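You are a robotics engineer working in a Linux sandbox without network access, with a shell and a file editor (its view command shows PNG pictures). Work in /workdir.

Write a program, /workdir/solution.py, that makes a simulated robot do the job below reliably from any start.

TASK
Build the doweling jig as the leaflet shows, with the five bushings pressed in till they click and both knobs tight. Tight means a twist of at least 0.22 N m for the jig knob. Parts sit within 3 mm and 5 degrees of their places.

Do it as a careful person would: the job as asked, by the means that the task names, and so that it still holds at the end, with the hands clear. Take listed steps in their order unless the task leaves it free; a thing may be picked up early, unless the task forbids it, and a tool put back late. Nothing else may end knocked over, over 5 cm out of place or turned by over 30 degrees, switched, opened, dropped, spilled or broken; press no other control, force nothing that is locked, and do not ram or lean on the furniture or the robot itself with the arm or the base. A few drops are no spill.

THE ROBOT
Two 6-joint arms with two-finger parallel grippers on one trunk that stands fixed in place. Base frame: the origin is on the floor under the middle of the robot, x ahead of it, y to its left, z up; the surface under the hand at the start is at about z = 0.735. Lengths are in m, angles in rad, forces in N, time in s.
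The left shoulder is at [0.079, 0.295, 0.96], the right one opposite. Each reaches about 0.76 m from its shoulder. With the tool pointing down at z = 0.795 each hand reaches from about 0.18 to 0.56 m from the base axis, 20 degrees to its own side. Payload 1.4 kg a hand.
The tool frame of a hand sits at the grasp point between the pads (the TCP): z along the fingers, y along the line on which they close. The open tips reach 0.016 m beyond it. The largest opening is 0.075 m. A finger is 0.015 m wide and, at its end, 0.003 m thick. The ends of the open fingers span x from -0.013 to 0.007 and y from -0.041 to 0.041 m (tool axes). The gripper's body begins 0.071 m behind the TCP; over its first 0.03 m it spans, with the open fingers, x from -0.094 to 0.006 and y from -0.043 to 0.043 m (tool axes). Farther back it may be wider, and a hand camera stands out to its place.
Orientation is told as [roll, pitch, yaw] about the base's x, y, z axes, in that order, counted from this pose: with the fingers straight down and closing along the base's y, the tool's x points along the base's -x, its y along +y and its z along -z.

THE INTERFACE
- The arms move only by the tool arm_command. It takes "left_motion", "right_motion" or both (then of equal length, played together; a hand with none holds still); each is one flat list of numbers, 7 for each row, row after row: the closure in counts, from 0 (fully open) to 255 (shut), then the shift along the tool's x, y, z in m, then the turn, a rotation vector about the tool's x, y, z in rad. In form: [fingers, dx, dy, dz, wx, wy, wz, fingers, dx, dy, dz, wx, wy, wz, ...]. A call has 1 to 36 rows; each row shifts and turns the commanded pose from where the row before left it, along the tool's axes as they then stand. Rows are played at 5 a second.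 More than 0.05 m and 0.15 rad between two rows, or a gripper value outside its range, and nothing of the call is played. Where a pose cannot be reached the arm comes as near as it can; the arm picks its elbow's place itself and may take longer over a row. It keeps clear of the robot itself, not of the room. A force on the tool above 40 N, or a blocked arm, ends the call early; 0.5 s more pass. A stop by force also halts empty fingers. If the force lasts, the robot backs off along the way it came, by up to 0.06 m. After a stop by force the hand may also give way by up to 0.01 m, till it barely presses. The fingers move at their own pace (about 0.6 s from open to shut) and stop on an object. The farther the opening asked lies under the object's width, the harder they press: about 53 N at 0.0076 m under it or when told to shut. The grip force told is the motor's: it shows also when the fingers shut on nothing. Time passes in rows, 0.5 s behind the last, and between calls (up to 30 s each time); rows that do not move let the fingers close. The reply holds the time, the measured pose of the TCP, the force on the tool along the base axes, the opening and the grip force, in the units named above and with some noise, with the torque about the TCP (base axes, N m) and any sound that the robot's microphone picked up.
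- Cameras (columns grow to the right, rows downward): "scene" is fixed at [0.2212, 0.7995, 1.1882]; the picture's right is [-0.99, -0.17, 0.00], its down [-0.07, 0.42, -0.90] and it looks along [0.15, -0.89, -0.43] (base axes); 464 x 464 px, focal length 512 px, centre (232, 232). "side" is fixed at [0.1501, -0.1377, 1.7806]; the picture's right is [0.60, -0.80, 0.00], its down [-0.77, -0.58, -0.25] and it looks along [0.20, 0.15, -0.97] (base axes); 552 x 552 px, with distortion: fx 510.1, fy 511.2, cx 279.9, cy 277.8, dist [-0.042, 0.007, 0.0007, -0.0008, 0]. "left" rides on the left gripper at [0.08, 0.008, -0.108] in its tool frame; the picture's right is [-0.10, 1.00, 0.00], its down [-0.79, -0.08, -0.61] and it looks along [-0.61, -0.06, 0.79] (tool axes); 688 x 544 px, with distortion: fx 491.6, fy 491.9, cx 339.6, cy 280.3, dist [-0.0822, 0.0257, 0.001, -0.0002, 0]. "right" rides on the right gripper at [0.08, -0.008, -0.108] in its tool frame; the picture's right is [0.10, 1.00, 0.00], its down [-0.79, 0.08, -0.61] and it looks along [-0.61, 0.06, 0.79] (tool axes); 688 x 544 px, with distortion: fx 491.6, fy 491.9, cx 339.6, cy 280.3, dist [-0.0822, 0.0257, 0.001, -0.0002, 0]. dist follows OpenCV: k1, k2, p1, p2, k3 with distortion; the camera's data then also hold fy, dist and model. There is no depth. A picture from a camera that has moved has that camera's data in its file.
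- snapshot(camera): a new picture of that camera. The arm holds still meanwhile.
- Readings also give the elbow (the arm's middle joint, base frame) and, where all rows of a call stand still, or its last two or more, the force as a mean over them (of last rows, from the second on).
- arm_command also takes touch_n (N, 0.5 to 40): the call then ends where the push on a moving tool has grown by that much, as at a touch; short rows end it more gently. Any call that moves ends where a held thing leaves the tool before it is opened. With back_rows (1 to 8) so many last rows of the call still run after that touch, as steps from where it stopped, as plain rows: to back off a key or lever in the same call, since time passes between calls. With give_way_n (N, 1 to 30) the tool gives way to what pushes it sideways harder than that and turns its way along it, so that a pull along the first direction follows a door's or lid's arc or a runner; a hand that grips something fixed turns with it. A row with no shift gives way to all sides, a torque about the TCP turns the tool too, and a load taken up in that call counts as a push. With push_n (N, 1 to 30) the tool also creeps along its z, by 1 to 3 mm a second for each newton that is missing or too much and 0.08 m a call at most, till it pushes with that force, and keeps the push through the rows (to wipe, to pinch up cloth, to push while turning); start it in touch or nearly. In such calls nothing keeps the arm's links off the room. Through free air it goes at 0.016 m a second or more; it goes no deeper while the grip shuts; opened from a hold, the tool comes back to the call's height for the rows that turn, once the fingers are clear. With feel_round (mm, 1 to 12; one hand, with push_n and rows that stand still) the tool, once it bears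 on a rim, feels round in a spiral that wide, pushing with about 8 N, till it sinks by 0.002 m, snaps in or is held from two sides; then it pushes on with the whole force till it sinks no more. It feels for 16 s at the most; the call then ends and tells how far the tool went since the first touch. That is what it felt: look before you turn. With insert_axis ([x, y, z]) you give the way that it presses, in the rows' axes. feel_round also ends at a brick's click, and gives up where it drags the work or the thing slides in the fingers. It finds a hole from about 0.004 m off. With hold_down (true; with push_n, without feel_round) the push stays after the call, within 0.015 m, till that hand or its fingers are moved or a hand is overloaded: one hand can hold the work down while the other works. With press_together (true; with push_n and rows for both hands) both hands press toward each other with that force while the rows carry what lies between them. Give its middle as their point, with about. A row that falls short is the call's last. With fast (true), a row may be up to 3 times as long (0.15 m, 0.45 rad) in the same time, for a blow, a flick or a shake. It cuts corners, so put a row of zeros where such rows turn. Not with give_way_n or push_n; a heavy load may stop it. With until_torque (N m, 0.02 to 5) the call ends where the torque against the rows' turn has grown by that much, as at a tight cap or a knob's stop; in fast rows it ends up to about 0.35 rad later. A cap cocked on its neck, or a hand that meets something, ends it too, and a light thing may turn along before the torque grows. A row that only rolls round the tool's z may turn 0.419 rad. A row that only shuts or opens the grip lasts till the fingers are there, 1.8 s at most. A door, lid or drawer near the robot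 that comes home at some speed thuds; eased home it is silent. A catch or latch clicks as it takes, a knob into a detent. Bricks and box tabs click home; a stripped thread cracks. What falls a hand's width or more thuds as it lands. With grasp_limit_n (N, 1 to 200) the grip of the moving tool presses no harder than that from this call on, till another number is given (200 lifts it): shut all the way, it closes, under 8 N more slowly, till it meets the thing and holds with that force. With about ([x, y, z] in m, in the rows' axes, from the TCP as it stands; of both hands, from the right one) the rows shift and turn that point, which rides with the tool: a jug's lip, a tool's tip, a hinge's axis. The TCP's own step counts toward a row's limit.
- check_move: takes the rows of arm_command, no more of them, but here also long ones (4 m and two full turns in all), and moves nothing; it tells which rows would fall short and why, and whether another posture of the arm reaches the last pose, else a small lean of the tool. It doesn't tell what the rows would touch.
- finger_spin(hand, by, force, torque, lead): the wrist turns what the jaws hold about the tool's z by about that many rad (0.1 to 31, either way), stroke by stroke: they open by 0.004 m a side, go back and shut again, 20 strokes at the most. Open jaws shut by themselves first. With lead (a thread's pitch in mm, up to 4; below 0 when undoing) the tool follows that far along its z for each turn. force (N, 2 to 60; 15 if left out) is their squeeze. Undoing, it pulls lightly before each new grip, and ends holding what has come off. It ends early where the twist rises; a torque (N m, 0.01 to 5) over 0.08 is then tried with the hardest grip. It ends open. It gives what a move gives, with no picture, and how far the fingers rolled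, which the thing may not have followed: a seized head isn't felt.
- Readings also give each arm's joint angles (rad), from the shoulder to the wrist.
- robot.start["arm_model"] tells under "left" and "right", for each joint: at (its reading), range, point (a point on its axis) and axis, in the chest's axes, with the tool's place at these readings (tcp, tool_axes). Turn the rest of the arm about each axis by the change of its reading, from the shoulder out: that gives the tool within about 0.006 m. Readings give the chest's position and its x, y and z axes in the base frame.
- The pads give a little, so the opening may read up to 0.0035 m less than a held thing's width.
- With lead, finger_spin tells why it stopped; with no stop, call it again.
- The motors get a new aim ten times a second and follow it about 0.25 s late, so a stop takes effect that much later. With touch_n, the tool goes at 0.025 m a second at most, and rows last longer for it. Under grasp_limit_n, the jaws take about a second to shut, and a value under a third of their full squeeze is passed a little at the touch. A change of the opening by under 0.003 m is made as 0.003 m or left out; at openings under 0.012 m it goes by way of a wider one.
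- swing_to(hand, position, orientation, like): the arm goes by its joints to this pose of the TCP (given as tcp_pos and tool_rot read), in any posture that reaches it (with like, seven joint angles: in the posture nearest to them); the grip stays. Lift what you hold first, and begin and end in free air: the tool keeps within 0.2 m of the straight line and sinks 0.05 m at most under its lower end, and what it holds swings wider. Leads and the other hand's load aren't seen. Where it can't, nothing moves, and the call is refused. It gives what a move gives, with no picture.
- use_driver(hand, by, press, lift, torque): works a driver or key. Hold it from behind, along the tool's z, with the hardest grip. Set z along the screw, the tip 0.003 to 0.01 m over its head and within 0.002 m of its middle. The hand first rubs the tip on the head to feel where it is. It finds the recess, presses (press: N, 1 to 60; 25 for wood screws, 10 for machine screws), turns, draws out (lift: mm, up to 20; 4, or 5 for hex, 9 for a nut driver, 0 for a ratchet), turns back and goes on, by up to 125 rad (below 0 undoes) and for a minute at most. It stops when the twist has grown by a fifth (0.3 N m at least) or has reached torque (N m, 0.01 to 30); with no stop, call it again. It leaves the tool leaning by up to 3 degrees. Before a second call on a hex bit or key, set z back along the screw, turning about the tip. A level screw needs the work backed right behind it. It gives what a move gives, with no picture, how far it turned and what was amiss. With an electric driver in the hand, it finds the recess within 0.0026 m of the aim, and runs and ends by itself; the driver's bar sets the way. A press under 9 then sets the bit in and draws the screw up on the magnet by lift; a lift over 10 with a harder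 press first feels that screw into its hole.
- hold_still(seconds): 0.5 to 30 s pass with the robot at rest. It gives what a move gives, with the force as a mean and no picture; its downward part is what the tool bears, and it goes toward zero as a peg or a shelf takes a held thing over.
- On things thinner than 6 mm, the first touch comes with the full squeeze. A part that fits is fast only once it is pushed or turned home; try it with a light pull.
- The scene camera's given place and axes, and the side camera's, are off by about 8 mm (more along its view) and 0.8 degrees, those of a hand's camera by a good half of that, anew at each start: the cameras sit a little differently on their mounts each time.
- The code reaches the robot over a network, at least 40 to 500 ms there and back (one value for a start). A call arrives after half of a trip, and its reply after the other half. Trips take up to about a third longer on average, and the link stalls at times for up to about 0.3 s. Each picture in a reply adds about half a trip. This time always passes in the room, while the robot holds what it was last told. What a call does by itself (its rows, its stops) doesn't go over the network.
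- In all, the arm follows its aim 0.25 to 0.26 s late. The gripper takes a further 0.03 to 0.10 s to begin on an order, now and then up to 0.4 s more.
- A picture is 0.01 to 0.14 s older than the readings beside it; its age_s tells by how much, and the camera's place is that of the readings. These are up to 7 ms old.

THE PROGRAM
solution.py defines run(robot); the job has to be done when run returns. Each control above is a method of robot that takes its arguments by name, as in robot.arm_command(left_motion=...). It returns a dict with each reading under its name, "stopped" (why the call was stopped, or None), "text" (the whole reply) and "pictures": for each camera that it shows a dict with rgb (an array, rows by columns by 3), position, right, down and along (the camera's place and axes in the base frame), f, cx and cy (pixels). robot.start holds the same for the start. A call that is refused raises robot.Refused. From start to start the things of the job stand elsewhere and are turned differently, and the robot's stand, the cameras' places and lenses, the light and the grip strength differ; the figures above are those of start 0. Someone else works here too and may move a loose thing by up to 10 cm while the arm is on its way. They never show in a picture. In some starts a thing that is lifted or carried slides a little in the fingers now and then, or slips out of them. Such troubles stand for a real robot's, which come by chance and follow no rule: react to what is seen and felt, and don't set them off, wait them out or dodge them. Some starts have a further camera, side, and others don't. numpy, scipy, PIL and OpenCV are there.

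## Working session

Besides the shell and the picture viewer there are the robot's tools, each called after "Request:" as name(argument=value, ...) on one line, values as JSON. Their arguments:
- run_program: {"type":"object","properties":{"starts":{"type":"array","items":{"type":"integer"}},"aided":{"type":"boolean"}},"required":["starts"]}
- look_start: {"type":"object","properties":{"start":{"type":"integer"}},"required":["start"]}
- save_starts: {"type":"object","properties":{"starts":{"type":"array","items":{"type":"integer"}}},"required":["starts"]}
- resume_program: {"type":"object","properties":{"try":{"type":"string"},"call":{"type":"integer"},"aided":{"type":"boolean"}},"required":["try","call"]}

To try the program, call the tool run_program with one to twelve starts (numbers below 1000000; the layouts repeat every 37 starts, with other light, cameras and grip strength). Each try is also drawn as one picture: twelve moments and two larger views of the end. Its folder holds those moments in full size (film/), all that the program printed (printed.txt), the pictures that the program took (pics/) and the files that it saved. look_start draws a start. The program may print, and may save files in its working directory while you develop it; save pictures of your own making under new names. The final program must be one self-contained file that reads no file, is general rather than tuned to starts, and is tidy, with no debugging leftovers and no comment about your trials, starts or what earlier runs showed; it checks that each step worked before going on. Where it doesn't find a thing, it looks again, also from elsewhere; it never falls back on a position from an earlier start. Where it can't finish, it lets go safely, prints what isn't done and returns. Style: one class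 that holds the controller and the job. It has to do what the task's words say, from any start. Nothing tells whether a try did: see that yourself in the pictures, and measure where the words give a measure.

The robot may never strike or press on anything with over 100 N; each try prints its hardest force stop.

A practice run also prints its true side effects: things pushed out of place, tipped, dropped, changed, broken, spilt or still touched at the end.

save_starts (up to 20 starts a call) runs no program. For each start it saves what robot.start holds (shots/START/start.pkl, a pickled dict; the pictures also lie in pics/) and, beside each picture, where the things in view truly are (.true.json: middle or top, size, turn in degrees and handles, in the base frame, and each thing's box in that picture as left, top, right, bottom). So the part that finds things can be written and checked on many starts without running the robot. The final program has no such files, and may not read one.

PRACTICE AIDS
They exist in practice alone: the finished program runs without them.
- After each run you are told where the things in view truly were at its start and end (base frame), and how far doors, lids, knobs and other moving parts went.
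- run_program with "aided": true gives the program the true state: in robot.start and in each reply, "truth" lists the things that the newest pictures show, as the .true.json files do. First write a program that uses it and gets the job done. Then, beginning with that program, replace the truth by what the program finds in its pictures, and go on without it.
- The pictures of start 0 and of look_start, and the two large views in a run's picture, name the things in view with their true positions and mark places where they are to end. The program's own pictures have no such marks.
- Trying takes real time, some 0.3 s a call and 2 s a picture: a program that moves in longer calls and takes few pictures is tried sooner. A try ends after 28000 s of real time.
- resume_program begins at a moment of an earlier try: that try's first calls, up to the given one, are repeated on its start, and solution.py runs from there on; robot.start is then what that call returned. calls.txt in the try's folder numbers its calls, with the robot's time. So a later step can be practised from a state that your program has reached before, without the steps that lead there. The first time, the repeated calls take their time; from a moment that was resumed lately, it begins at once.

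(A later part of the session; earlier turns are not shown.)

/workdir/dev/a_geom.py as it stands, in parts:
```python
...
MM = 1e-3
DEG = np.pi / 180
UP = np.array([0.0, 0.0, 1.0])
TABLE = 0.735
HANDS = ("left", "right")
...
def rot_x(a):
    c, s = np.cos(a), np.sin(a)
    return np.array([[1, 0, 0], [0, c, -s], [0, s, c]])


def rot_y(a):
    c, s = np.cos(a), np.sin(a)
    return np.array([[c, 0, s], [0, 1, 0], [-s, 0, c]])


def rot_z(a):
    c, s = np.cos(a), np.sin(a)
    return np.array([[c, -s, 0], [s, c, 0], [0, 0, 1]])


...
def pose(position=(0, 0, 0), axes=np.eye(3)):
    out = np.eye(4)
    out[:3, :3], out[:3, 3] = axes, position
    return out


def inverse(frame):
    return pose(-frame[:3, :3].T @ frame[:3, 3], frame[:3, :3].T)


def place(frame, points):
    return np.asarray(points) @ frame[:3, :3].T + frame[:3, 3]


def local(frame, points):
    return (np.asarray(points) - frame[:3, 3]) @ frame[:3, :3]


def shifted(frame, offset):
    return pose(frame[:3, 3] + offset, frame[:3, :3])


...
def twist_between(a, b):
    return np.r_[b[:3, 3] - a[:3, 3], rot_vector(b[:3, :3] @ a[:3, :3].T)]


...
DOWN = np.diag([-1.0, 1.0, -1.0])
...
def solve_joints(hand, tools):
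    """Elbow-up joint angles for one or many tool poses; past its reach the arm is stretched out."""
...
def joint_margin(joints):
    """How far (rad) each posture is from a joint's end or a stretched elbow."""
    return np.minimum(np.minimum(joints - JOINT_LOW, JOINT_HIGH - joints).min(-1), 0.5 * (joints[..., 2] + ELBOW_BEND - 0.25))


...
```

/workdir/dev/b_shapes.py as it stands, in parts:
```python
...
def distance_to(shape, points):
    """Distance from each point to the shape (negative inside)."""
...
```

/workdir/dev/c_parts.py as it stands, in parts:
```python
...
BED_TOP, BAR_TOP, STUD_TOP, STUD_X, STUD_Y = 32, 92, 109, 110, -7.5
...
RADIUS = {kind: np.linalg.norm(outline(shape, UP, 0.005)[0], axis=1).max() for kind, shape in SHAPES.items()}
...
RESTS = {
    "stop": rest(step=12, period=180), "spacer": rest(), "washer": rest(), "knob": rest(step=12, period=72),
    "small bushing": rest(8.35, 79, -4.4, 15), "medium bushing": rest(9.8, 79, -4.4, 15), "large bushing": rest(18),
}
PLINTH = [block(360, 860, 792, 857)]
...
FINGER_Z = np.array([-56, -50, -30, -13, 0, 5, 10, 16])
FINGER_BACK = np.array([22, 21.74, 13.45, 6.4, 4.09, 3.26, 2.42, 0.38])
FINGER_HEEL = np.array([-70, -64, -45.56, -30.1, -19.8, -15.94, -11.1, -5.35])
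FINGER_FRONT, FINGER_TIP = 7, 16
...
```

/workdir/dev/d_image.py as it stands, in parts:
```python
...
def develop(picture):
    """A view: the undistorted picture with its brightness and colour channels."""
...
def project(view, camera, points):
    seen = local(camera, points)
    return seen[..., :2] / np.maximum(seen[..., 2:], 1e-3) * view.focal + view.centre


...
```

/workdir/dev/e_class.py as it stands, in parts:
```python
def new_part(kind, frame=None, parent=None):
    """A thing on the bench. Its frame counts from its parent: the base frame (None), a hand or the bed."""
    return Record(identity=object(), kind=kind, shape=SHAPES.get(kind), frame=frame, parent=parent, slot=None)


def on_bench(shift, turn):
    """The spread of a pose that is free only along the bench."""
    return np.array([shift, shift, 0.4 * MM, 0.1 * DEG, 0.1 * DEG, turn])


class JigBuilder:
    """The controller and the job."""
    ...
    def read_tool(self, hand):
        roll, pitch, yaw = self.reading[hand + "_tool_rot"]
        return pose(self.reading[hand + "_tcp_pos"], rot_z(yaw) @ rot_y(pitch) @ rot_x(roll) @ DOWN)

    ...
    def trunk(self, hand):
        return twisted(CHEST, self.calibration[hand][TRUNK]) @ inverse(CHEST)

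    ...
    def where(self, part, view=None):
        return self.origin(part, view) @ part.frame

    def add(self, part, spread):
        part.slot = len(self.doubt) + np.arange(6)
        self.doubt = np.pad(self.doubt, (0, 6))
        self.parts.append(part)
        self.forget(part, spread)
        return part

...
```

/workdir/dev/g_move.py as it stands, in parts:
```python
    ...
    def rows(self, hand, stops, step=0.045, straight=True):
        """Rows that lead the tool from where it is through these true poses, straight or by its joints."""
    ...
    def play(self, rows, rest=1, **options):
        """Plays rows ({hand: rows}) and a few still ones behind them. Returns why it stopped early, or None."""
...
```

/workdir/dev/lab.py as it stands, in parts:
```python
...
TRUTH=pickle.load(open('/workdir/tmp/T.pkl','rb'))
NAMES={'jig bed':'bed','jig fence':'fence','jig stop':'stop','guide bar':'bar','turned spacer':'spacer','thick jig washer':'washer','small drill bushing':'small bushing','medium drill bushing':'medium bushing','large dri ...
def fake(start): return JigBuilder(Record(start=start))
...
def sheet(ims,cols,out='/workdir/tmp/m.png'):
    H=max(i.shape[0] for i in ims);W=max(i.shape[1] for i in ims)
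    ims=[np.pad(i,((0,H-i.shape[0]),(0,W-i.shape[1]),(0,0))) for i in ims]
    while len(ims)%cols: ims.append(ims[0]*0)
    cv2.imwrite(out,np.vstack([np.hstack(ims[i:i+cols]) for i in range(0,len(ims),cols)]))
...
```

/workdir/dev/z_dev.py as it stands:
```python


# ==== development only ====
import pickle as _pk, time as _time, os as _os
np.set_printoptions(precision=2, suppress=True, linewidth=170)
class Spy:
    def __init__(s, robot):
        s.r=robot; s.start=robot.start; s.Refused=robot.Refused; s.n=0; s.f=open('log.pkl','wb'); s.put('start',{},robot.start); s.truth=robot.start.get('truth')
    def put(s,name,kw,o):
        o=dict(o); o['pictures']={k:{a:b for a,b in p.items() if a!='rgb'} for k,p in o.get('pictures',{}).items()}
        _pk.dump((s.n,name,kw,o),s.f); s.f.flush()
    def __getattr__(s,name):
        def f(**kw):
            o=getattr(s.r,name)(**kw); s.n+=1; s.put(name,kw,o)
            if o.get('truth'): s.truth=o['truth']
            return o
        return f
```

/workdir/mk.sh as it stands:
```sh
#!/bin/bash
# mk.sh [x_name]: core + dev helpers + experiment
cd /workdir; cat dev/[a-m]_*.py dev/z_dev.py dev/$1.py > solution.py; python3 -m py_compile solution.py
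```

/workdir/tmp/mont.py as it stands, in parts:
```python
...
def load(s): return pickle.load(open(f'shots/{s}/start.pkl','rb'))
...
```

```bash
cd /workdir; export OMP_NUM_THREADS=1; cat >> dev/c_parts.py <<'E'
def gripper_points(width):
    """Points on the hand in the tool's frame, and the room that each of them needs."""
    z = np.array([16, 11, 5, -3, -12, -22, -33, -45, -56])
    back, heel = np.interp(z, FINGER_Z, FINGER_BACK), np.interp(z, FINGER_Z, FINGER_HEEL)
    finger = np.vstack([np.c_[FINGER_FRONT + share * (heel - FINGER_FRONT), width / 2 / MM + out * back, z]
                        for share, out in ((0, 0), (0, 1), (0.33, 0.8), (0.67, 0.6), (1, 0.2))])
    palm = [(x, y, -71) for x in np.linspace(-94, 7, 7) for y in np.linspace(-43, 43, 6)]
    sides = [(x, y, z) for x in (-94, -60, -27, 7, 40) for y in (-43, 43) for z in (-90, -110)]
    sides += [(-94, y, z) for y in (-14, 14) for z in (-90, -110)]
    camera = [(x, y, z) for x, z in ((60, -110), (80, -104), (97, -95), (111, -113), (95, -128), (77, -139)) for y in (-30, -10, 10, 30)]
    wrist = [(-44 + 42 * np.cos(a), 42 * np.sin(a), z) for a in np.arange(8) * np.pi / 4 for z in (-140, -175, -210)]
    groups = finger, finger * (1, -1, 1), palm, sides, camera, wrist
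    slack = 2 * [np.interp(finger[:, 2], (-56, -12, 16), (7, 3, 1.5))] + [np.full(len(group), 11) for group in groups[2:]]
    return np.vstack(groups) * MM, np.concatenate(slack) * MM


def grips(width, height, pad, floor, turns=(0, 180), leans=range(-50, 36, 5), offsets=(0,), rolls=(0,)):
    """Ways to hold a part (mm and degrees), as the tool's pose in the part's frame: the pad's point (x, z) lies
    at this height on the part's axis, or higher if the fingertips would be below the floor. A block may be taken with
    the hand rolled about its length; it then tips into line with the pads as they close."""
    hold, take, cost = [], [], []
    for turn, lean, offset, roll in product(turns, leans, offsets, rolls):
        axes = rot_z(turn * DEG) @ rot_y(lean * DEG) @ DOWN
        at = (offset, 0, height) - axes @ (pad[0], 0, pad[1])
        at[2] = max(at[2], floor - min(axes[2] @ (x, 0, FINGER_TIP) for x in (FINGER_FRONT, FINGER_HEEL[-1])))
        middle = pose((0, 0, height * MM))
        hold.append(pose(at * MM, axes))
        take.append(middle @ pose(axes=rot_x(roll * DEG)) @ inverse(middle) @ hold[-1])
        cost.append((lean / 40)**2 + (offset / 40)**2 + abs(roll) / 8)
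    return Record(width=width * MM, hold=np.array(hold), take=np.array(take), cost=np.array(cost))


ALL_ROUND, ROLLS = range(0, 360, 15), (0, -6, 6, -12, 12, -18, 18, -25, 25)
GRIPS = {
    "stop": grips(22, 19, (-2, 7), 8, rolls=ROLLS),
    "fence": grips(20, 22, (-2, 6), 9, offsets=(0, -20, 20, -40, 40), rolls=ROLLS),
    "bar": grips(38, 11, (-2, 8), 2.5, offsets=(0, -16, 16, -47, 47)),
    "spacer": grips(30, 27, (-2, 6), 12, ALL_ROUND),
    "washer": grips(26, 4, (0.5, 12), 1.5, ALL_ROUND),
    "knob": grips(38, 20, (-1, 8), 8, range(18, 360, 36)),
    **{size + " bushing": grips(head, 4.5, (0.5, 11.5), -9, ALL_ROUND, range(-65, 46, 5))
       for size, head in (("small", 17), ("medium", 20), ("large", 23))},
}


E
sed -i '1i from itertools import product' dev/a_geom.py
cat > dev/h_plan.py <<'E'

    # ------------------------------------------------------------ planning

    def room(self, points, slack, but=()):
        """The least room that each set of points has, beyond its slack, from the bench and the things on it."""
        flat = points.reshape(-1, 3)
        room = np.minimum(flat[:, 2] - TABLE, 0.03)
        near = flat[:, 0] < 0.23
        room[near] = np.minimum(room[near], distance_to(PLINTH, flat[near]) - 3 * MM)
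        for part in self.parts:
            if part not in but:
                frame = self.where(part)
                near = ((flat - frame[:3, 3])**2).sum(1) < (RADIUS[part.kind] + 0.03)**2
                if near.any():
                    room[near] = np.minimum(room[near], distance_to(part.shape, local(frame, flat[near])))
        return (room.reshape(points.shape[:-1]) - slack).min(-1)

    def margin(self, hand, tools):
        """How far the arm is from the ends of its range with the tool truly at these poses."""
        return joint_margin(solve_joints(hand, inverse(self.trunk(hand)) @ tools) - self.calibration[hand][:6])

    def rate(self, hand, tools, width, part, rise, aslant=False):
        """The cost of each pose for the hand, opened so wide: infinite where it is out of reach or something is in the
        way. The hand comes from rise above it or, if aslant, along its fingers."""
        _, first, back = np.unique(tools.reshape(-1, 16).round(4) + 0.0, axis=0, return_index=True, return_inverse=True)
        way = np.repeat(tools.reshape(-1, 4, 4)[first, None], 3, 1)
        away = -way[:, :1, :3, 2] if aslant else UP
        way[..., :3, 3] += 4 * MM * UP + away * np.array([[0], [min(0.02, rise / 2)], [rise]])
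        margin = self.margin(hand, way).min(1)
        cost, reached = np.full(len(way), np.inf), np.flatnonzero(margin > 0.04)
        points, slack = gripper_points(width)
        for some in np.array_split(reached, len(reached) // 200 + 1):
            room = self.room(points @ way[some, :, :3, :3].swapaxes(-1, -2) + way[some, :, None, :3, 3], slack, [part]).min(1)
            cost[some] = np.where(room > 0, np.maximum(1.5 - room / (3 * MM), 0) + np.maximum(1.5 - 6 * margin[some], 0), np.inf)
        return cost[back.ravel()].reshape(tools.shape[:-2])

    def taking_costs(self, hand, part, frame):
        """For the part at this frame: the cost of taking it by each grip, coming from above and aslant."""
        grip = GRIPS[part.kind]
        tools = frame @ grip.take
        level = abs((frame @ grip.hold)[:, 2, 1]) < 0.1
        costs = np.full((2, len(tools)), np.inf)
        for aslant in 0, 1:
            costs[aslant, level] = self.rate(hand, tools[level], grip.width + 2 * GAP, part, HOVER, aslant) + 0.3 * aslant
        return costs + grip.cost + 0.5 * np.maximum(-tools[:, 2, 2].clip(-1, 0.8) + 0.8, 0)

    def best_move(self, part, frame, goals, rise, taking=None):
        """The cheapest way to carry the part in one grip from this frame to one of the goals."""
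        grip, best = GRIPS[part.kind], Record(cost=np.inf)
        for hand in HANDS:
            costs = taking[hand] if taking else self.taking_costs(hand, part, frame)
            usable = np.flatnonzero(np.isfinite(costs).any(0))
            if len(usable):
                total = self.rate(hand, goals[:, None] @ grip.hold[usable], grip.width + 2 * LET_GO, part, rise) + costs[:, usable].min(0)
                goal, index = np.unravel_index(total.argmin(), total.shape)
                if total.min() < best.cost:
                    index = usable[index]
                    best = Record(cost=total.min(), part=part, hand=hand, take=grip.take[index], hold=grip.hold[index],
                                  aslant=costs[:, index].argmin(), goal=goal)
        return best
E
cat >> dev/c_parts.py <<'E'
GAP, LET_GO, HOVER = 5 * MM, 3 * MM, 45 * MM


def seat(kind, x, y, z, entry, turns=ALL_ROUND):
    """A part's place in the bed's frame (mm), its equally good turns, and from how far above it is guided."""
    return Record(kind=kind, frames=np.array([pose(np.array([x, y, z]) * MM, rot_z(turn * DEG)) for turn in turns]),
                  entry=entry * MM, part=None)


def seats():
    """The places of the parts, in the order of the leaflet."""
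    ends = -STUD_X, STUD_X
    return [seat("stop", -70, -14.5, BED_TOP, 14, (90, 270)), seat("fence", 0, 28.5, BED_TOP, 14, (0, 180)),
            *(seat("spacer", x, STUD_Y, BED_TOP, STUD_TOP - BED_TOP) for x in ends),
            seat("bar", 0, STUD_Y, BAR_TOP - 20, STUD_TOP - BAR_TOP + 20, (0, 180)),
            *(seat(size + " bushing", x, STUD_Y, BAR_TOP, 18) for size, x in
              (("small", -62), ("medium", -33), ("large", 0), ("medium", 33), ("small", 62))),
            *(seat("washer", x, STUD_Y, BAR_TOP, STUD_TOP - BAR_TOP) for x in ends),
            *(seat("knob", x, STUD_Y, BAR_TOP + 8, STUD_TOP - BAR_TOP - 8, range(0, 360, 12)) for x in ends)]


E
cat >> dev/lab.py <<'E'
def truth_frame(t):
    k=NAMES[t['name']]; c=np.array(t['centre']); yaw=t['yaw']*DEG
    if k=='stop': yaw+=np.pi/2
    if 'bushing' in k: return shifted(pose(axes=rot_z(yaw+np.pi))@RESTS[k][0],(*c[:2],0))
    return pose((*c[:2],TABLE),rot_z(yaw))
def truth_scene(s):
    J=fake(pickle.load(open('/workdir/shots/6/start.pkl','rb')))
    for t in TRUTH[s]:
        k=NAMES.get(t['name'])
        if k=='bed': J.bed.frame=truth_frame(t)
        elif k: J.add(new_part(k,truth_frame(t)),on_bench(.001,.01))
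    return J
E
cat > tmp/t13.py <<'E'
exec(open('/workdir/dev/lab.py').read())
for s in map(int,sys.argv[1:]):
    J=truth_scene(s); out=[]; t0=time.time()
    for S in seats():
        goals=J.bed.frame@S.frames; lift=0.006*('bushing' in S.kind)+0.008*(S.kind=='knob'); goals[:,2,3]+=lift
        c=[p for p in J.parts if p.kind==S.kind and p.parent is None]
        if not c: out.append(S.kind[:3]+':none'); continue
        m=min((J.best_move(p,p.frame,goals,S.entry+0.012-lift) for p in c),key=lambda m:m.cost)
        p=m.part if np.isfinite(m.cost) else c[0]
        if not np.isfinite(m.cost): out.append(f'**{S.kind}{p.frame[:2,3]} take:'+''.join(h[0] for h in HANDS if np.isfinite(J.taking_costs(h,p,p.frame)).any()))
        else: out.append(f'{m.hand[0]}{m.cost:.1f}')
        p.parent=J.bed; p.frame=S.frames[0]
    print(s,' '.join(out),f'{time.time()-t0:.0f}s',flush=True)
E
(python3 tmp/t13.py $(seq 0 18) > tmp/a.txt 2>&1 & python3 tmp/t13.py $(seq 19 36) > tmp/b.txt 2>&1; wait); cat tmp/a.txt tmp/b.txt
```

```text
0 r1.1 r1.4 l0.9 l1.8 r1.0 **small bushing[0.53 0.29] take: l1.5 l1.4 **medium bushing[0.38 0.11] take: **small bushing[ 0.59 -0.05] take: r1.3 r1.2 l0.9 r1.3 8s
1 r1.1 r2.8 r1.3 r2.0 r0.9 l1.8 r2.4 r0.9 **medium bushing[0.68 0.09] take:l r4.3 r1.2 r1.3 r0.9 r1.0 7s
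2 r1.2 r2.7 l1.0 r1.4 r1.1 l3.5 l2.0 l1.2 l1.9 **small bushing[0.63 0.25] take: r1.7 **washer[0.62 0.  ] take: l1.1 r0.9 6s
3 r6.0 **fence[ 0.68 -0.1 ] take:r l1.8 **spacer[0.49 0.28] take:l r2.4 l4.5 l2.2 **large bushing[0.72 0.1 ] take: **medium bushing[ 0.71 -0.22] take: **small bushing[0.58 0.2 ] take: r2.3 r1.4 r2.0 r1.1 3s
4 r1.1 r2.3 r1.0 r1.2 r0.9 **small bushing[ 0.63 -0.08] take: r2.4 r0.9 r4.7 **small bushing[0.59 0.09] take:l r1.2 r2.1 r0.9 r1.0 5s
5 r1.1 r3.8 l1.1 l2.3 r1.0 l1.8 l1.7 r1.2 **medium bushing[0.68 0.12] take: **small bushing[0.6  0.06] take: r1.5 r1.2 r1.2 r0.9 4s
6 r1.1 r0.9 l0.9 r1.1 r0.9 l2.1 r2.7 r0.9 l3.9 **small bushing[0.49 0.19] take: r1.8 **washer[ 0.18 -0.29] take: r0.9 r0.9 9s
7 r3.5 r1.7 r0.9 r2.7 r0.9 l3.2 r3.6 r1.8 **medium bushing[0.43 0.17] take:l r3.9 r1.2 r1.2 r0.9 r1.3 6s
8 r3.8 r2.8 r1.2 **spacer[0.57 0.2 ] take:l r0.9 l3.5 l4.3 r0.9 **medium bushing[0.63 0.18] take:l **small bushing[ 0.29 -0.07] take: r1.3 r1.2 r1.1 r0.9 5s
9 r1.1 r1.2 l0.9 r1.0 r0.9 l1.8 **medium bushing[0.28 0.19] take: l0.9 **medium bushing[0.54 0.23] take: **small bushing[0.53 0.06] take: r1.3 r1.4 r1.0 **knob[ 0.19 -0.07] take: 9s
10 r1.4 r0.9 l1.3 r1.6 r0.9 r2.7 l4.8 r0.9 **medium bushing[0.39 0.03] take: **small bushing[0.52 0.15] take:l r1.2 r1.2 r0.9 r0.9 7s
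11 r1.1 r1.3 r0.9 r1.1 r0.9 **small bushing[ 0.53 -0.  ] take: l2.4 l1.8 **medium bushing[0.36 0.14] take:l **small bushing[0.31 0.09] take: r1.2 r1.2 r0.9 r1.0 6s
12 r1.1 r1.5 l0.9 r1.0 r0.9 **small bushing[0.33 0.32] take: l2.1 r1.4 **medium bushing[0.57 0.12] take: **small bushing[0.58 0.21] take: r1.5 r1.2 r1.2 r0.9 7s
13 r1.1 r3.0 r1.1 r2.8 r0.9 l2.7 l3.0 r1.0 l3.7 l3.2 r1.3 r1.4 r1.1 r1.1 5s
14 r1.1 r1.0 r0.9 r0.9 r0.9 **small bushing[0.31 0.03] take: r1.5 r0.9 l4.0 **small bushing[0.54 0.18] take: r1.2 r1.2 r0.9 r1.0 8s
15 **stop[ 0.25 -0.41] take:r r1.6 r0.9 r1.2 r0.9 r1.9 **medium bushing[ 0.39 -0.  ] take: r0.9 **medium bushing[ 0.64 -0.03] take: **small bushing[ 0.53 -0.09] take:l r1.2 r1.3 r0.9 r0.9 8s
16 **stop[ 0.24 -0.36] take:r r0.9 r0.9 r1.6 r0.9 **small bushing[0.53 0.13] take: l1.8 r0.9 **medium bushing[ 0.49 -0.11] take: **small bushing[ 0.52 -0.18] take: r1.2 r1.2 r0.9 kno:none 8s
17 **stop[ 0.29 -0.27] take:lr r3.1 r0.9 l2.0 r0.9 l3.6 l3.8 l2.4 **medium bushing[0.42 0.02] take: **small bushing[ 0.28 -0.11] take: r1.2 r1.2 r0.9 r1.2 5s
18 r1.1 r3.8 r1.2 r1.2 r0.9 l3.9 **medium bushing[0.46 0.12] take: r0.9 **medium bushing[0.6  0.15] take: **small bushing[0.65 0.1 ] take: r1.5 r2.7 r1.2 r1.2 4s
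19 r1.1 r2.1 r1.1 r2.0 r0.9 l2.6 **medium bushing[0.66 0.1 ] take: l1.8 **medium bushing[ 0.64 -0.25] take: **small bushing[0.45 0.07] take: r1.3 r1.2 r1.1 r0.9 7s
20 r2.2 r2.7 l1.5 l1.8 r1.1 l1.9 l1.8 l1.2 **medium bushing[0.62 0.07] take: l2.7 r1.7 r1.2 r1.5 r0.9 4s
21 r1.3 r1.7 l1.6 r2.6 r0.9 r1.7 r2.1 r1.7 **medium bushing[0.33 0.08] take:l **small bushing[ 0.55 -0.  ] take: r1.2 r1.2 r0.9 r0.9 5s
22 r1.1 r3.2 r0.9 r1.2 r0.9 l4.0 r2.1 r0.9 l2.4 **small bushing[0.49 0.13] take: r1.2 r1.2 r0.9 r0.9 7s
23 r1.1 r2.8 l0.9 r1.8 r0.9 **small bushing[0.32 0.04] take: l1.5 l1.2 **medium bushing[0.53 0.25] take: **small bushing[ 0.53 -0.12] take: r1.3 r1.2 r1.0 r1.0 6s
24 r2.9 r1.1 l0.9 l1.4 r0.9 l1.9 r1.5 l0.9 **medium bushing[0.52 0.09] take: l4.1 r1.3 r2.5 r1.0 r0.9 9s
25 r1.1 r1.2 l0.9 l1.6 r0.9 l3.1 l1.5 l1.6 **medium bushing[0.29 0.12] take: **small bushing[0.61 0.19] take: r1.5 r1.2 r1.2 r0.9 6s
26 r1.2 r3.9 l1.0 l1.8 r1.1 l1.7 **medium bushing[0.65 0.18] take: l1.2 **medium bushing[0.62 0.25] take: r2.5 l1.7 r1.2 r1.5 r1.1 4s
27 r4.1 r3.6 r1.1 r3.4 r0.9 r2.7 r1.5 r0.9 **medium bushing[ 0.66 -0.03] take: **small bushing[0.44 0.1 ] take: r1.4 r1.6 r1.1 r0.9 4s
28 r1.1 r2.4 r0.9 r1.1 r0.9 **small bushing[ 0.29 -0.28] take: **medium bushing[0.71 0.01] take: r0.9 **medium bushing[0.64 0.  ] take:l **small bushing[ 0.64 -0.27] take: r1.2 r1.6 r0.9 r1.0 5s
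29 **stop[ 0.23 -0.37] take:r r0.9 l1.0 r1.7 r0.9 l2.7 l2.7 l1.2 **medium bushing[ 0.53 -0.04] take: **small bushing[0.35 0.11] take: r1.2 **washer[ 0.19 -0.14] take: r0.9 r0.9 9s
30 r1.1 r2.4 r0.9 r0.9 r0.9 r1.7 r1.5 r2.3 l3.7 **small bushing[ 0.29 -0.26] take: r1.2 r1.2 r0.9 r0.9 7s
31 r1.1 r0.9 r0.9 r1.1 r0.9 l2.6 r1.5 r0.9 **medium bushing[ 0.59 -0.1 ] take: l4.9 r1.2 r1.2 r0.9 r0.9 8s
32 r2.9 l1.2 l0.9 l1.4 r0.9 l1.7 l2.7 l0.9 **medium bushing[0.2 0.2] take: l1.9 r1.3 r1.2 r1.0 **knob[ 0.19 -0.02] take: 8s
33 r1.1 r1.5 r0.9 r1.1 r0.9 **small bushing[ 0.52 -0.02] take: **medium bushing[0.52 0.15] take: r0.9 **medium bushing[0.6  0.06] take: **small bushing[0.52 0.02] take: r1.2 r1.2 r0.9 r1.0 9s
34 r1.1 r4.9 r1.4 r2.0 r1.2 l1.8 **medium bushing[0.7  0.13] take: r1.3 **medium bushing[0.71 0.19] take: l6.1 r1.7 r1.2 r1.4 r1.6 4s
35 **stop[ 0.24 -0.33] take:r r1.8 r1.0 l2.4 r0.9 l1.8 r1.5 r0.9 **medium bushing[0.58 0.03] take: **small bushing[ 0.58 -0.19] take: r1.2 r1.2 r0.9 r0.9 7s
36 r1.6 r1.0 r0.9 r0.9 r0.9 l2.8 **medium bushing[ 0.58 -0.  ] take: r2.0 **medium bushing[0.62 0.1 ] take: r3.9 r1.2 r1.3 r0.9 r1.0 6s
```

```bash
cd /workdir; cat > dev/x_probe.py <<'E'
def run(robot):
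    J=JigBuilder(Spy(robot)); J.closure={h:0 for h in HANDS}; rng=np.random.default_rng(0); out=[]
    for h in HANDS: J.calibration[h][:]=0
    h='right'; J.closure[h]=128
    J.play({'left':J.rows('left',[pose((0.25,0.45,0.98),DOWN)],straight=False)})
    J.play({h:J.rows(h,[pose((0.32,-0.25,0.85),DOWN)],straight=False)},rest=3)
    while len(out)<260:
        R=rot_z(rng.choice([rng.uniform(-2,3),rng.uniform(-.5,.5)]))@rot_y(rng.uniform(-0.9,0.65))@rot_x(rng.uniform(-.3,.3))@DOWN
        T=pose((rng.uniform(0.16,0.22),rng.uniform(-0.42,0.0),rng.uniform(0.745,0.77)),R)
        if joint_margin(solve_joints(h,T))<0.05: continue
        P=place(T,gripper_points(0.037)[0]); d=distance_to(PLINTH,P).min()
        if not -0.015<d<0.035 or P[:,2].min()<0.72: continue
        A=shifted(T,(0.08,0,0.03)); rows=[twist_between(np.eye(4),inverse(a)@b) for a,b in((J.read_tool(h),A),(A,T))]
        o=robot.check_move(right_motion=[float(x) for r in rows for x in (128,*r)]); out.append((T,d,o['text']))
        if len(out)<8: print(T[:3,3],round(d,4),o['text'],[k for k in o])
    _pk.dump(out,open('probe.pkl','wb'))
E
./mk.sh x_probe
```

```text
(no output)
```

Request:
run_program(starts=[6])

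```text
start 6: the program ran to its end; ended at 51 s after 262 calls; force stops 0; side effects: none; picture: runs/009_start6/film.png
truly, at the start (base frame, m): jig bed middle [0.382, -0.14, 0.79], turned -96.0 degrees; jig fence middle [0.512, -0.124, 0.751], turned -85.0 degrees; jig stop middle [0.448, -0.433, 0.749], turned 121.0 degrees; guide bar middle [0.247, -0.149, 0.745], turned -95.0 degrees; turned spacer middle [0.486, 0.013, 0.755], turned -91.0 degrees; thick jig washer middle [0.179, -0.42, 0.739], turned -55.0 degrees; turned spacer middle [0.335, 0.181, 0.755], turned 52.0 degrees; thick jig washer middle [0.183, -0.295, 0.739], turned -103.0 degrees; small drill bushing middle [0.543, 0.07, 0.743], turned -41.0 degrees; medium drill bushing middle [0.414, 0.223, 0.744], turned 132.0 degrees; large drill bushing middle [0.328, 0.11, 0.748], turned -45.0 degrees; medium drill bushing middle [0.26, 0.098, 0.744], turned 79.0 degrees; small drill bushing middle [0.495, 0.189, 0.743], turned 22.0 degrees; jig knob middle [0.367, -0.395, 0.748], turned 87.0 degrees; jig knob middle [0.253, -0.408, 0.748], turned -129.0 degrees; bushing holder middle [0.437, 0.112, 0.748], turned -96.0 degrees
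truly, at the end (base frame, m): jig bed middle [0.382, -0.14, 0.79], turned -96.0 degrees; jig fence middle [0.512, -0.124, 0.751], turned -85.0 degrees; jig stop middle [0.448, -0.433, 0.749], turned 121.0 degrees; guide bar middle [0.247, -0.149, 0.745], turned -95.0 degrees; turned spacer middle [0.486, 0.013, 0.755], turned -91.0 degrees; thick jig washer middle [0.179, -0.42, 0.739], turned -55.0 degrees; turned spacer middle [0.335, 0.181, 0.755], turned 52.0 degrees; thick jig washer middle [0.183, -0.295, 0.739], turned -103.0 degrees; small drill bushing middle [0.543, 0.07, 0.743], turned -41.0 degrees; medium drill bushing middle [0.414, 0.223, 0.744], turned 132.0 degrees; large drill bushing middle [0.328, 0.11, 0.748], turned -45.0 degrees; medium drill bushing middle [0.26, 0.098, 0.744], turned 79.0 degrees; small drill bushing middle [0.495, 0.189, 0.743], turned 22.0 degrees; jig knob middle [0.367, -0.395, 0.748], turned 87.0 degrees; jig knob middle [0.253, -0.408, 0.748], turned -129.0 degrees; raised panel middle [0.316, 0.36, 0.746], turned -93.0 degrees
[ 0.21 -0.41  0.76] -0.0109 every row is in reach ['stopped', 'text', 'every row is in reach', 'pictures']
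[ 0.18 -0.22  0.77] -0.0049 every row is in reach ['stopped', 'text', 'every row is in reach', 'pictures']
[ 0.2  -0.34  0.77] -0.002 every row is in reach ['stopped', 'text', 'every row is in reach', 'pictures']
[ 0.21 -0.21  0.76] 0.0299 every row is in reach ['stopped', 'text', 'every row is in reach', 'pictures']
[ 0.22 -0.37  0.76] 0.0123 every row is in reach ['stopped', 'text', 'every row is in reach', 'pictures']
[ 0.22 -0.36  0.77] 0.0281 every row is in reach ['stopped', 'text', 'every row is in reach', 'pictures']
[ 0.19 -0.17  0.77] 0.0101 every row is in reach ['stopped', 'text', 'every row is in reach', 'pictures']
```

```bash
cd /workdir; export OMP_NUM_THREADS=1; cat > tmp/t14.py <<'E'
exec(open('/workdir/dev/lab.py').read())
O=pickle.load(open('runs/009_start6/probe.pkl','rb'))
bad=[o for o in O if o[2]!='every row is in reach']; print(len(O),len(bad))
for o in bad[:5]: print(o[2])
pts,_=gripper_points(0.037); n=[90,42,24,24,24]; idx=np.r_[0,np.cumsum(n)]; print(len(pts))
for o in sorted(O,key=lambda o:o[1]):
    T=o[0]; d=distance_to(PLINTH,place(T,pts)); ok=o[2]=='every row is in reach'
    if (not ok and o[1]>-0.003) or (ok and o[1]<-0.001): print('ok ' if ok else 'BAD',T[:3,3].round(3).tolist(),np.array([d[a:b].min() for a,b in zip(idx,idx[1:])])/MM,(pts[d.argmin()]/MM).round(),'' if ok else o[2][:70])
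E
python3 tmp/t14.py | cut -c1-260 | head -70
```

```text
260 21
right hand would fall short: row 2 (row 2: the arm would meet the robot's body; short by 0.015 m and 0.0 rad; no clear posture reaches the last pose from here; it does with the tool turned by [-0.209, 0.157, 0.035] rad about the base axes)
right hand would fall short: row 2 (row 2: the arm would meet the robot's body; short by 0.01 m and 0.0 rad; no clear posture reaches the last pose from here; it does with the tool turned by [-0.192, 0.175, -0.052] rad about the base axes)
right hand would fall short: row 2 (row 2: the arm would meet the robot's body; short by 0.008 m and 0.0 rad; no clear posture reaches the last pose from here; it does with the tool turned by [-0.209, 0.157, 0.017] rad about the base axes)
right hand would fall short: row 2 (row 2: the arm would meet the robot's body; short by 0.009 m and 0.0 rad; no clear posture reaches the last pose from here; it does with the tool turned by [-0.157, 0.209, -0.035] rad about the base axes)
right hand would fall short: row 1 (row 1: joint 4 at its end (1 is at the shoulder); short by 0.012 m and 0.052 rad; another posture of the arm reaches the last pose)
204
ok  [0.175, -0.079, 0.768] [-14.93 -13.24  -5.3   13.33  46.14] [  7. -38. -45.] 
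ok  [0.215, -0.36, 0.766] [ -6.62  -9.32 -14.81 -10.39  35.76] [  40.  -43. -110.] 
ok  [0.198, -0.044, 0.749] [ -8.4   -8.69 -14.76  -1.13  35.21] [ 40. -43. -90.] 
ok  [0.175, -0.03, 0.758] [-10.26 -13.51 -14.65   9.01  30.7 ] [ 40.  43. -90.] 
ok  [0.172, -0.153, 0.765] [-14.1  -11.36  -7.1   22.36  36.98] [  7.  40. -56.] 
ok  [0.198, -0.336, 0.755] [ -2.3   -0.2  -13.67  15.87  40.85] [ 40.  43. -90.] 
ok  [0.167, -0.188, 0.765] [-13.49  -4.28   3.72  26.    58.08] [  7.  38. -45.] 
ok  [0.194, -0.365, 0.746] [  1.05   4.18 -13.4   11.65  49.48] [ 40.  43. -90.] 
ok  [0.18, -0.388, 0.753] [-13.34 -12.17  -9.54   3.74  39.19] [  7.  40. -56.] 
ok  [0.181, -0.139, 0.767] [-13.31 -11.4   -7.35  21.93  33.88] [  7. -40. -56.] 
ok  [0.18, -0.138, 0.748] [ -1.51   1.17 -13.29   3.6   40.74] [ 40. -43. -90.] 
ok  [0.194, -0.249, 0.747] [-12.2  -10.99 -13.21 -11.36  40.23] [ 40.  43. -90.] 
ok  [0.164, -0.133, 0.765] [-13.14  -5.17  -0.23  24.31  51.26] [  7. -38. -45.] 
ok  [0.162, -0.341, 0.747] [-11.8   -8.58 -13.09  10.69  37.2 ] [ 40.  43. -90.] 
ok  [0.212, -0.224, 0.766] [-10.   -13.08  -5.14  -1.07  47.41] [  7. -43. -71.] 
ok  [0.169, -0.132, 0.758] [-12.95  -9.96  -6.94   8.1   40.68] [  7. -38. -45.] 
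ok  [0.181, -0.193, 0.752] [  1.     6.12 -12.82   4.87  45.17] [ 40. -43. -90.] 
ok  [0.186, -0.121, 0.768] [-12.76  -7.77  -1.18  35.8   39.03] [  7.  38. -45.] 
ok  [0.196, -0.069, 0.75] [-12.72 -12.18  -8.55  17.09  21.36] [  7.  40. -56.] 
ok  [0.217, -0.267, 0.756] [ -7.74 -11.31 -12.68  18.16   3.08] [  7. -43. -90.] 
ok  [0.17, -0.256, 0.762] [-12.59  -5.85   0.    26.    50.68] [  7.  38. -45.] 
ok  [0.215, -0.41, 0.769] [ -7.78 -12.19 -10.2   15.16  50.22] [  7.  43. -71.] 
ok  [0.193, -0.096, 0.763] [-10.51 -11.64 -11.69   1.61  39.8 ] [  7.  43. -90.] 
ok  [0.172, -0.257, 0.755] [-11.53  -3.16   3.43   7.31  55.35] [  7.  38. -45.] 
ok  [0.169, -0.26, 0.75] [  1.22   7.9  -11.06  15.59  59.05] [ 40.  43. -90.] 
ok  [0.166, -0.286, 0.76] [ -9.17  -1.44 -11.05  12.91  45.59] [ 40. -43. -90.] 
ok  [0.202, -0.191, 0.75] [ -3.44  -3.12 -10.98   3.51  41.84] [ 40. -43. -90.] 
ok  [0.211, -0.406, 0.763] [  1.39   0.57 -10.94  17.42  34.42] [ 40.  43. -90.] 
ok  [0.212, -0.347, 0.762] [ -8.65 -10.91  -9.42   3.14  46.67] [  7.  43. -71.] 
ok  [0.166, -0.132, 0.757] [ -4.25   1.95 -10.91  18.28  53.93] [ 40. -43. -90.] 
ok  [0.184, -0.053, 0.757] [  3.13  11.81 -10.9    4.09  50.7 ] [ 40.  43. -90.] 
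ok  [0.194, -0.232, 0.753] [  1.48   1.68 -10.89  -6.16  42.77] [ 40.  43. -90.] 
ok  [0.207, -0.231, 0.751] [ 10.18  11.9  -10.62   6.43  50.82] [ 40. -43. -90.] 
ok  [0.217, -0.205, 0.761] [  9.04   8.29 -10.42  10.52  45.73] [ 40.  43. -90.] 
ok  [0.187, -0.382, 0.758] [-10.35  -6.91  -7.8    2.89  40.4 ] [  7. -40. -56.] 
ok  [0.179, -0.398, 0.77] [-10.19  -8.19  -6.03  13.64  46.16] [  7.  38. -45.] 
ok  [0.2, -0.122, 0.75] [ 10.16  14.57 -10.15  10.25  60.12] [ 40. -43. -90.] 
ok  [0.169, -0.282, 0.763] [-10.14  -2.48  -4.31  19.3   52.32] [  7.  33. -33.] 
ok  [0.2, -0.197, 0.755] [ -8.94 -10.02  -9.66  -7.9   43.08] [  7. -43. -71.] 
ok  [0.203, -0.022, 0.763] [ 12.26  12.29  -8.51 -10.    50.68] [ 97.  30. -95.] 
ok  [0.167, -0.403, 0.765] [-9.67  7.33 11.26 30.23 65.69] [  7.  33. -33.] 
ok  [0.191, -0.155, 0.745] [ 0.95  2.76 -9.51  9.67 50.77] [ 40.  43. -90.] 
ok  [0.176, -0.34, 0.747] [-9.46 -5.7  -7.98  7.5  45.44] [  7.  40. -56.] 
ok  [0.161, -0.111, 0.765] [-9.4  10.34 -0.23 27.   63.36] [  7. -33. -33.] 
ok  [0.186, -0.386, 0.747] [-2.34  1.82 -9.11 16.04 52.03] [ 40.  43. -90.] 
ok  [0.175, -0.125, 0.758] [-9.04 -1.09  6.2  11.24 58.3 ] [  7.  38. -45.] 
ok  [0.21, -0.223, 0.754] [19.36 22.66 -2.16 -8.65 62.06] [ 97.  30. -95.] 
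ok  [0.2, -0.268, 0.753] [-8.44 -7.99 -4.35  9.33 38.64] [  7. -40. -56.] 
ok  [0.168, -0.302, 0.768] [-8.43  9.71 14.49 29.07 70.74] [  7.  33. -33.] 
ok  [0.206, -0.039, 0.77] [-4.31 -4.73  4.88 -8.43 62.25] [ 97.  10. -95.] 
ok  [0.18, -0.061, 0.763] [-7.37 -4.94 -8.21 16.6  42.04] [ 40.  43. -90.] 
ok  [0.178, -0.081, 0.761] [-0.88  6.82 -8.16 20.01 55.56] [ 40.  43. -90.] 
ok  [0.2, -0.117, 0.769] [-6.27 -8.16 -3.33  2.69 49.96] [  7.  43. -71.] 
ok  [0.192, -0.038, 0.747] [ 5.67 11.82 -8.11  5.09 60.17] [ 40.  43. -90.] 
ok  [0.176, -0.265, 0.766] [-8.06 -4.89 -7.79 14.85 43.04] [  7.  38. -45.] 
ok  [0.184, -0.036, 0.761] [-8.01 -5.39 -7.92 20.71 40.48] [  7. -40. -56.] 
ok  [0.164, -0.368, 0.769] [-7.95  9.93  6.18 34.38 62.74] [  7.  33. -33.] 
ok  [0.17, -0.198, 0.757] [-7.91  0.34 -7.24 17.99 50.5 ] [  7.  38. -45.] 
ok  [0.178, -0.221, 0.769] [-7.87 -2.02  3.21 19.8  55.97] [  7.  33. -33.] 
ok  [0.216, -0.102, 0.768] [18.91 16.87 -6.67 -7.82 54.21] [ 97. -30. -95.] 
ok  [0.191, -0.346, 0.767] [-7.54 -3.01  7.51 12.96 62.42] [  7. -33. -33.] 
ok  [0.175, -0.349, 0.763] [-7.52  0.54 -1.01 19.12 52.48] [  7.  33. -33.] 
ok  [0.212, -0.163, 0.763] [21.15 21.04 -7.35  0.23 58.  ] [ 40.  43. -90.] 
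```

```bash
cd /workdir; export OMP_NUM_THREADS=1; cat > tmp/t14.py <<'E'
exec(open('/workdir/dev/lab.py').read())
O=pickle.load(open('runs/009_start6/probe.pkl','rb'))
pts,_=gripper_points(0.037); n=[90,42,24,24,24]; idx=np.r_[0,np.cumsum(n)]
import re
for o in O:
    if 'row 2: the arm would meet' in o[2]:
        T=o[0]; P=place(T,pts); d=distance_to(PLINTH,P); q=solve_joints('right',T)
        print(T[:3,3].round(3).tolist(),np.array([d[a:b].min() for a,b in zip(idx,idx[1:])])/MM,(pts[d.argmin()]/MM).round(),P[d.argmin()].round(3).tolist(),re.findall('short by ([0-9.]+) m',o[2]),q[[2,5]])
E
python3 tmp/t14.py | cut -c1-260 | head -30; python3 - <<'E'
import cv2,numpy as np
a=cv2.imread('/workdir/runs/009_start6/film/11_51s.png') if False else None
import glob
print(glob.glob('/workdir/runs/009_start6/film/*')[-3:])
E
```

```text
[0.18, -0.317, 0.763] [-12.35 -12.42 -13.12  -6.28  44.24] [ 40. -43. -90.] [0.15, -0.381, 0.844] ['0.015'] [1.18 0.4 ]
[0.199, -0.347, 0.766] [  8.76   8.23 -14.37  -8.    47.56] [ 40.  43. -90.] [0.155, -0.287, 0.843] ['0.01'] [1.18 0.08]
[0.187, -0.374, 0.752] [ -5.08  -5.04 -10.23  -9.51  37.37] [ 40.  43. -90.] [0.143, -0.347, 0.847] ['0.008'] [1.09 0.62]
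[0.22, -0.145, 0.757] [ 28.59  28.96  -2.66 -14.75  59.8 ] [ 97.  30. -95.] [0.133, -0.078, 0.842] ['0.009'] [ 0.68 -0.91]
[0.192, -0.224, 0.764] [-14.91 -13.54   1.51   8.75  51.12] [  7.  38. -45.] [0.165, -0.228, 0.816] ['0.004'] [0.97 0.92]
[0.166, -0.062, 0.756] [-11.94 -12.06  -6.17  22.11  41.62] [  7. -43. -71.] [0.168, -0.12, 0.816] ['0.008'] [ 0.78 -1.22]
[0.185, -0.303, 0.758] [ -7.93  -8.94 -13.31 -11.14  40.72] [ 40. -43. -90.] [0.143, -0.352, 0.844] ['0.032'] [1.26 0.11]
[0.219, -0.055, 0.769] [-10.35 -14.22   2.2   69.81  50.21] [-94.  26. -71.] [0.156, 0.017, 0.843] ['0.028'] [0.39 1.09]
[0.217, -0.082, 0.756] [ 6.1  -9.52  5.1  46.94 51.44] [-77.  43. -71.] [0.169, -0.035, 0.847] ['0.006'] [0.7  0.95]
[0.212, -0.274, 0.759] [ -5.63  -7.72  -9.12 -10.31  46.32] [ 97. -10. -95.] [0.167, -0.368, 0.847] ['0.005'] [1.16 0.71]
[0.186, -0.31, 0.747] [-10.8   -8.28  -7.85  -9.94  45.37] [  7. -40. -56.] [0.169, -0.327, 0.812] ['0.006'] [ 1.   -0.71]
[0.21, -0.06, 0.766] [ 13.37  12.2   -6.71 -12.88  52.16] [ 97.  30. -95.] [0.115, 0.005, 0.844] ['0.004'] [ 0.46 -1.15]
[0.174, -0.365, 0.767] [-11.31  -9.51 -12.1   -1.19  39.95] [ 40.  43. -90.] [0.138, -0.3, 0.845] ['0.022'] [1.21 0.13]
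[0.193, -0.394, 0.754] [ 5.25  5.23 -5.46 -8.76 38.52] [ 97. -10. -95.] [0.097, -0.413, 0.848] ['0.009'] [0.97 0.54]
[0.197, -0.192, 0.767] [ -9.28 -12.08  -6.83 -10.12  49.22] [  7. -43. -71.] [0.168, -0.228, 0.837] ['0.009'] [ 1.15 -0.88]
[0.164, -0.407, 0.76] [-7.41  7.11  5.99 26.66 62.48] [  7. -38. -45.] [0.133, -0.423, 0.807] ['0.047'] [ 0.63 -0.58]
[0.209, -0.274, 0.747] [ 21.48  22.68  -7.66 -13.08  51.23] [ 97. -30. -95.] [0.119, -0.317, 0.844] ['0.014'] [ 1.01 -0.  ]
[0.206, -0.115, 0.764] [  3.43   1.57  -7.1  -12.24  48.84] [ 97.  30. -95.] [0.114, -0.049, 0.845] ['0.011'] [ 0.81 -1.12]
[0.205, -0.352, 0.767] [ 10.57   9.07 -11.96 -10.7   49.7 ] [ 40.  43. -90.] [0.159, -0.294, 0.845] ['0.011'] [1.2  0.12]
[0.177, -0.385, 0.76] [-13.87  -6.54   1.    24.09  52.96] [  7.  38. -45.] [0.166, -0.355, 0.81] ['0.004'] [0.91 0.86]
['/workdir/runs/009_start6/film/09_46s.png', '/workdir/runs/009_start6/film/00_0s.png', '/workdir/runs/009_start6/film/02_10s.png']
```

View /workdir/runs/009_start6/film.png

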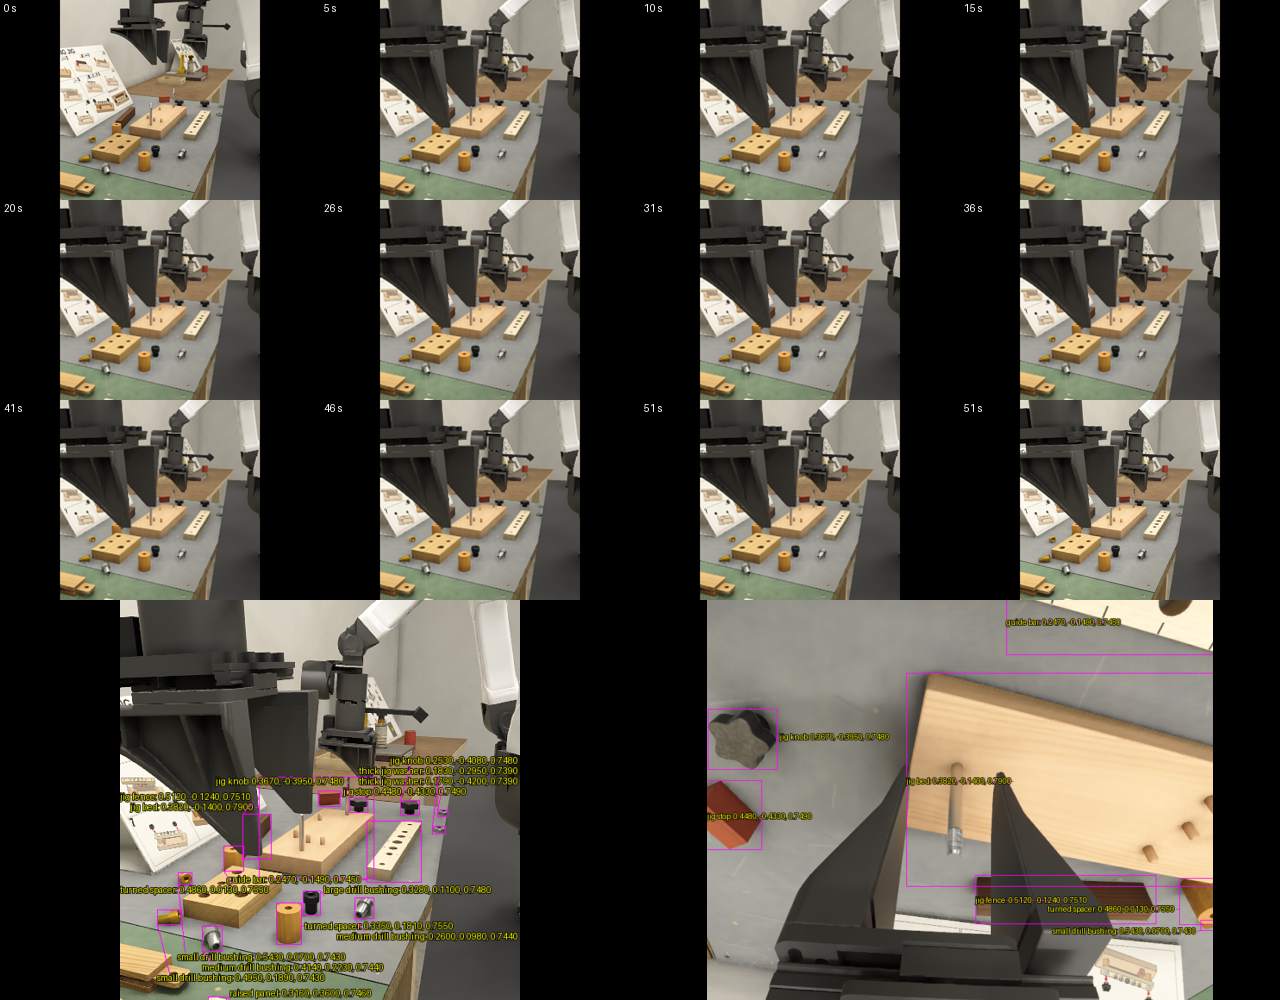

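```bash
cd /workdir; export OMP_NUM_THREADS=1; cat > tmp/t14.py <<'E'
exec(open('/workdir/dev/lab.py').read())
ims=[]
for s in (3,9,14):
    S=pickle.load(open(f'shots/{s}/start.pkl','rb')); J=fake(S); p=S['pictures']['scene']; v=develop(p)
    C=pose(p['position'],np.c_[p['right'],p['down'],p['along']]); T=J.read_tool('left')
    uv=project(v,C,place(T,gripper_points(0.075)[0])); c=uv.mean(0)
    im=cv2.resize(cv2.getRectSubPix(v.rgb,(260,260),tuple(c))[...,::-1],None,fx=2,fy=2,interpolation=cv2.INTER_CUBIC); im=(255*(im/255.)**0.6).astype(np.uint8); ims.append(im.copy())
    for u in uv: cv2.circle(im,tuple(int(k) for k in (u-c+130)*2),1,(0,0,255),-1)
    ims.append(im)
sheet(ims[0::2]+ims[1::2],3)
E
python3 tmp/t14.py
```

```text
(no output)
```

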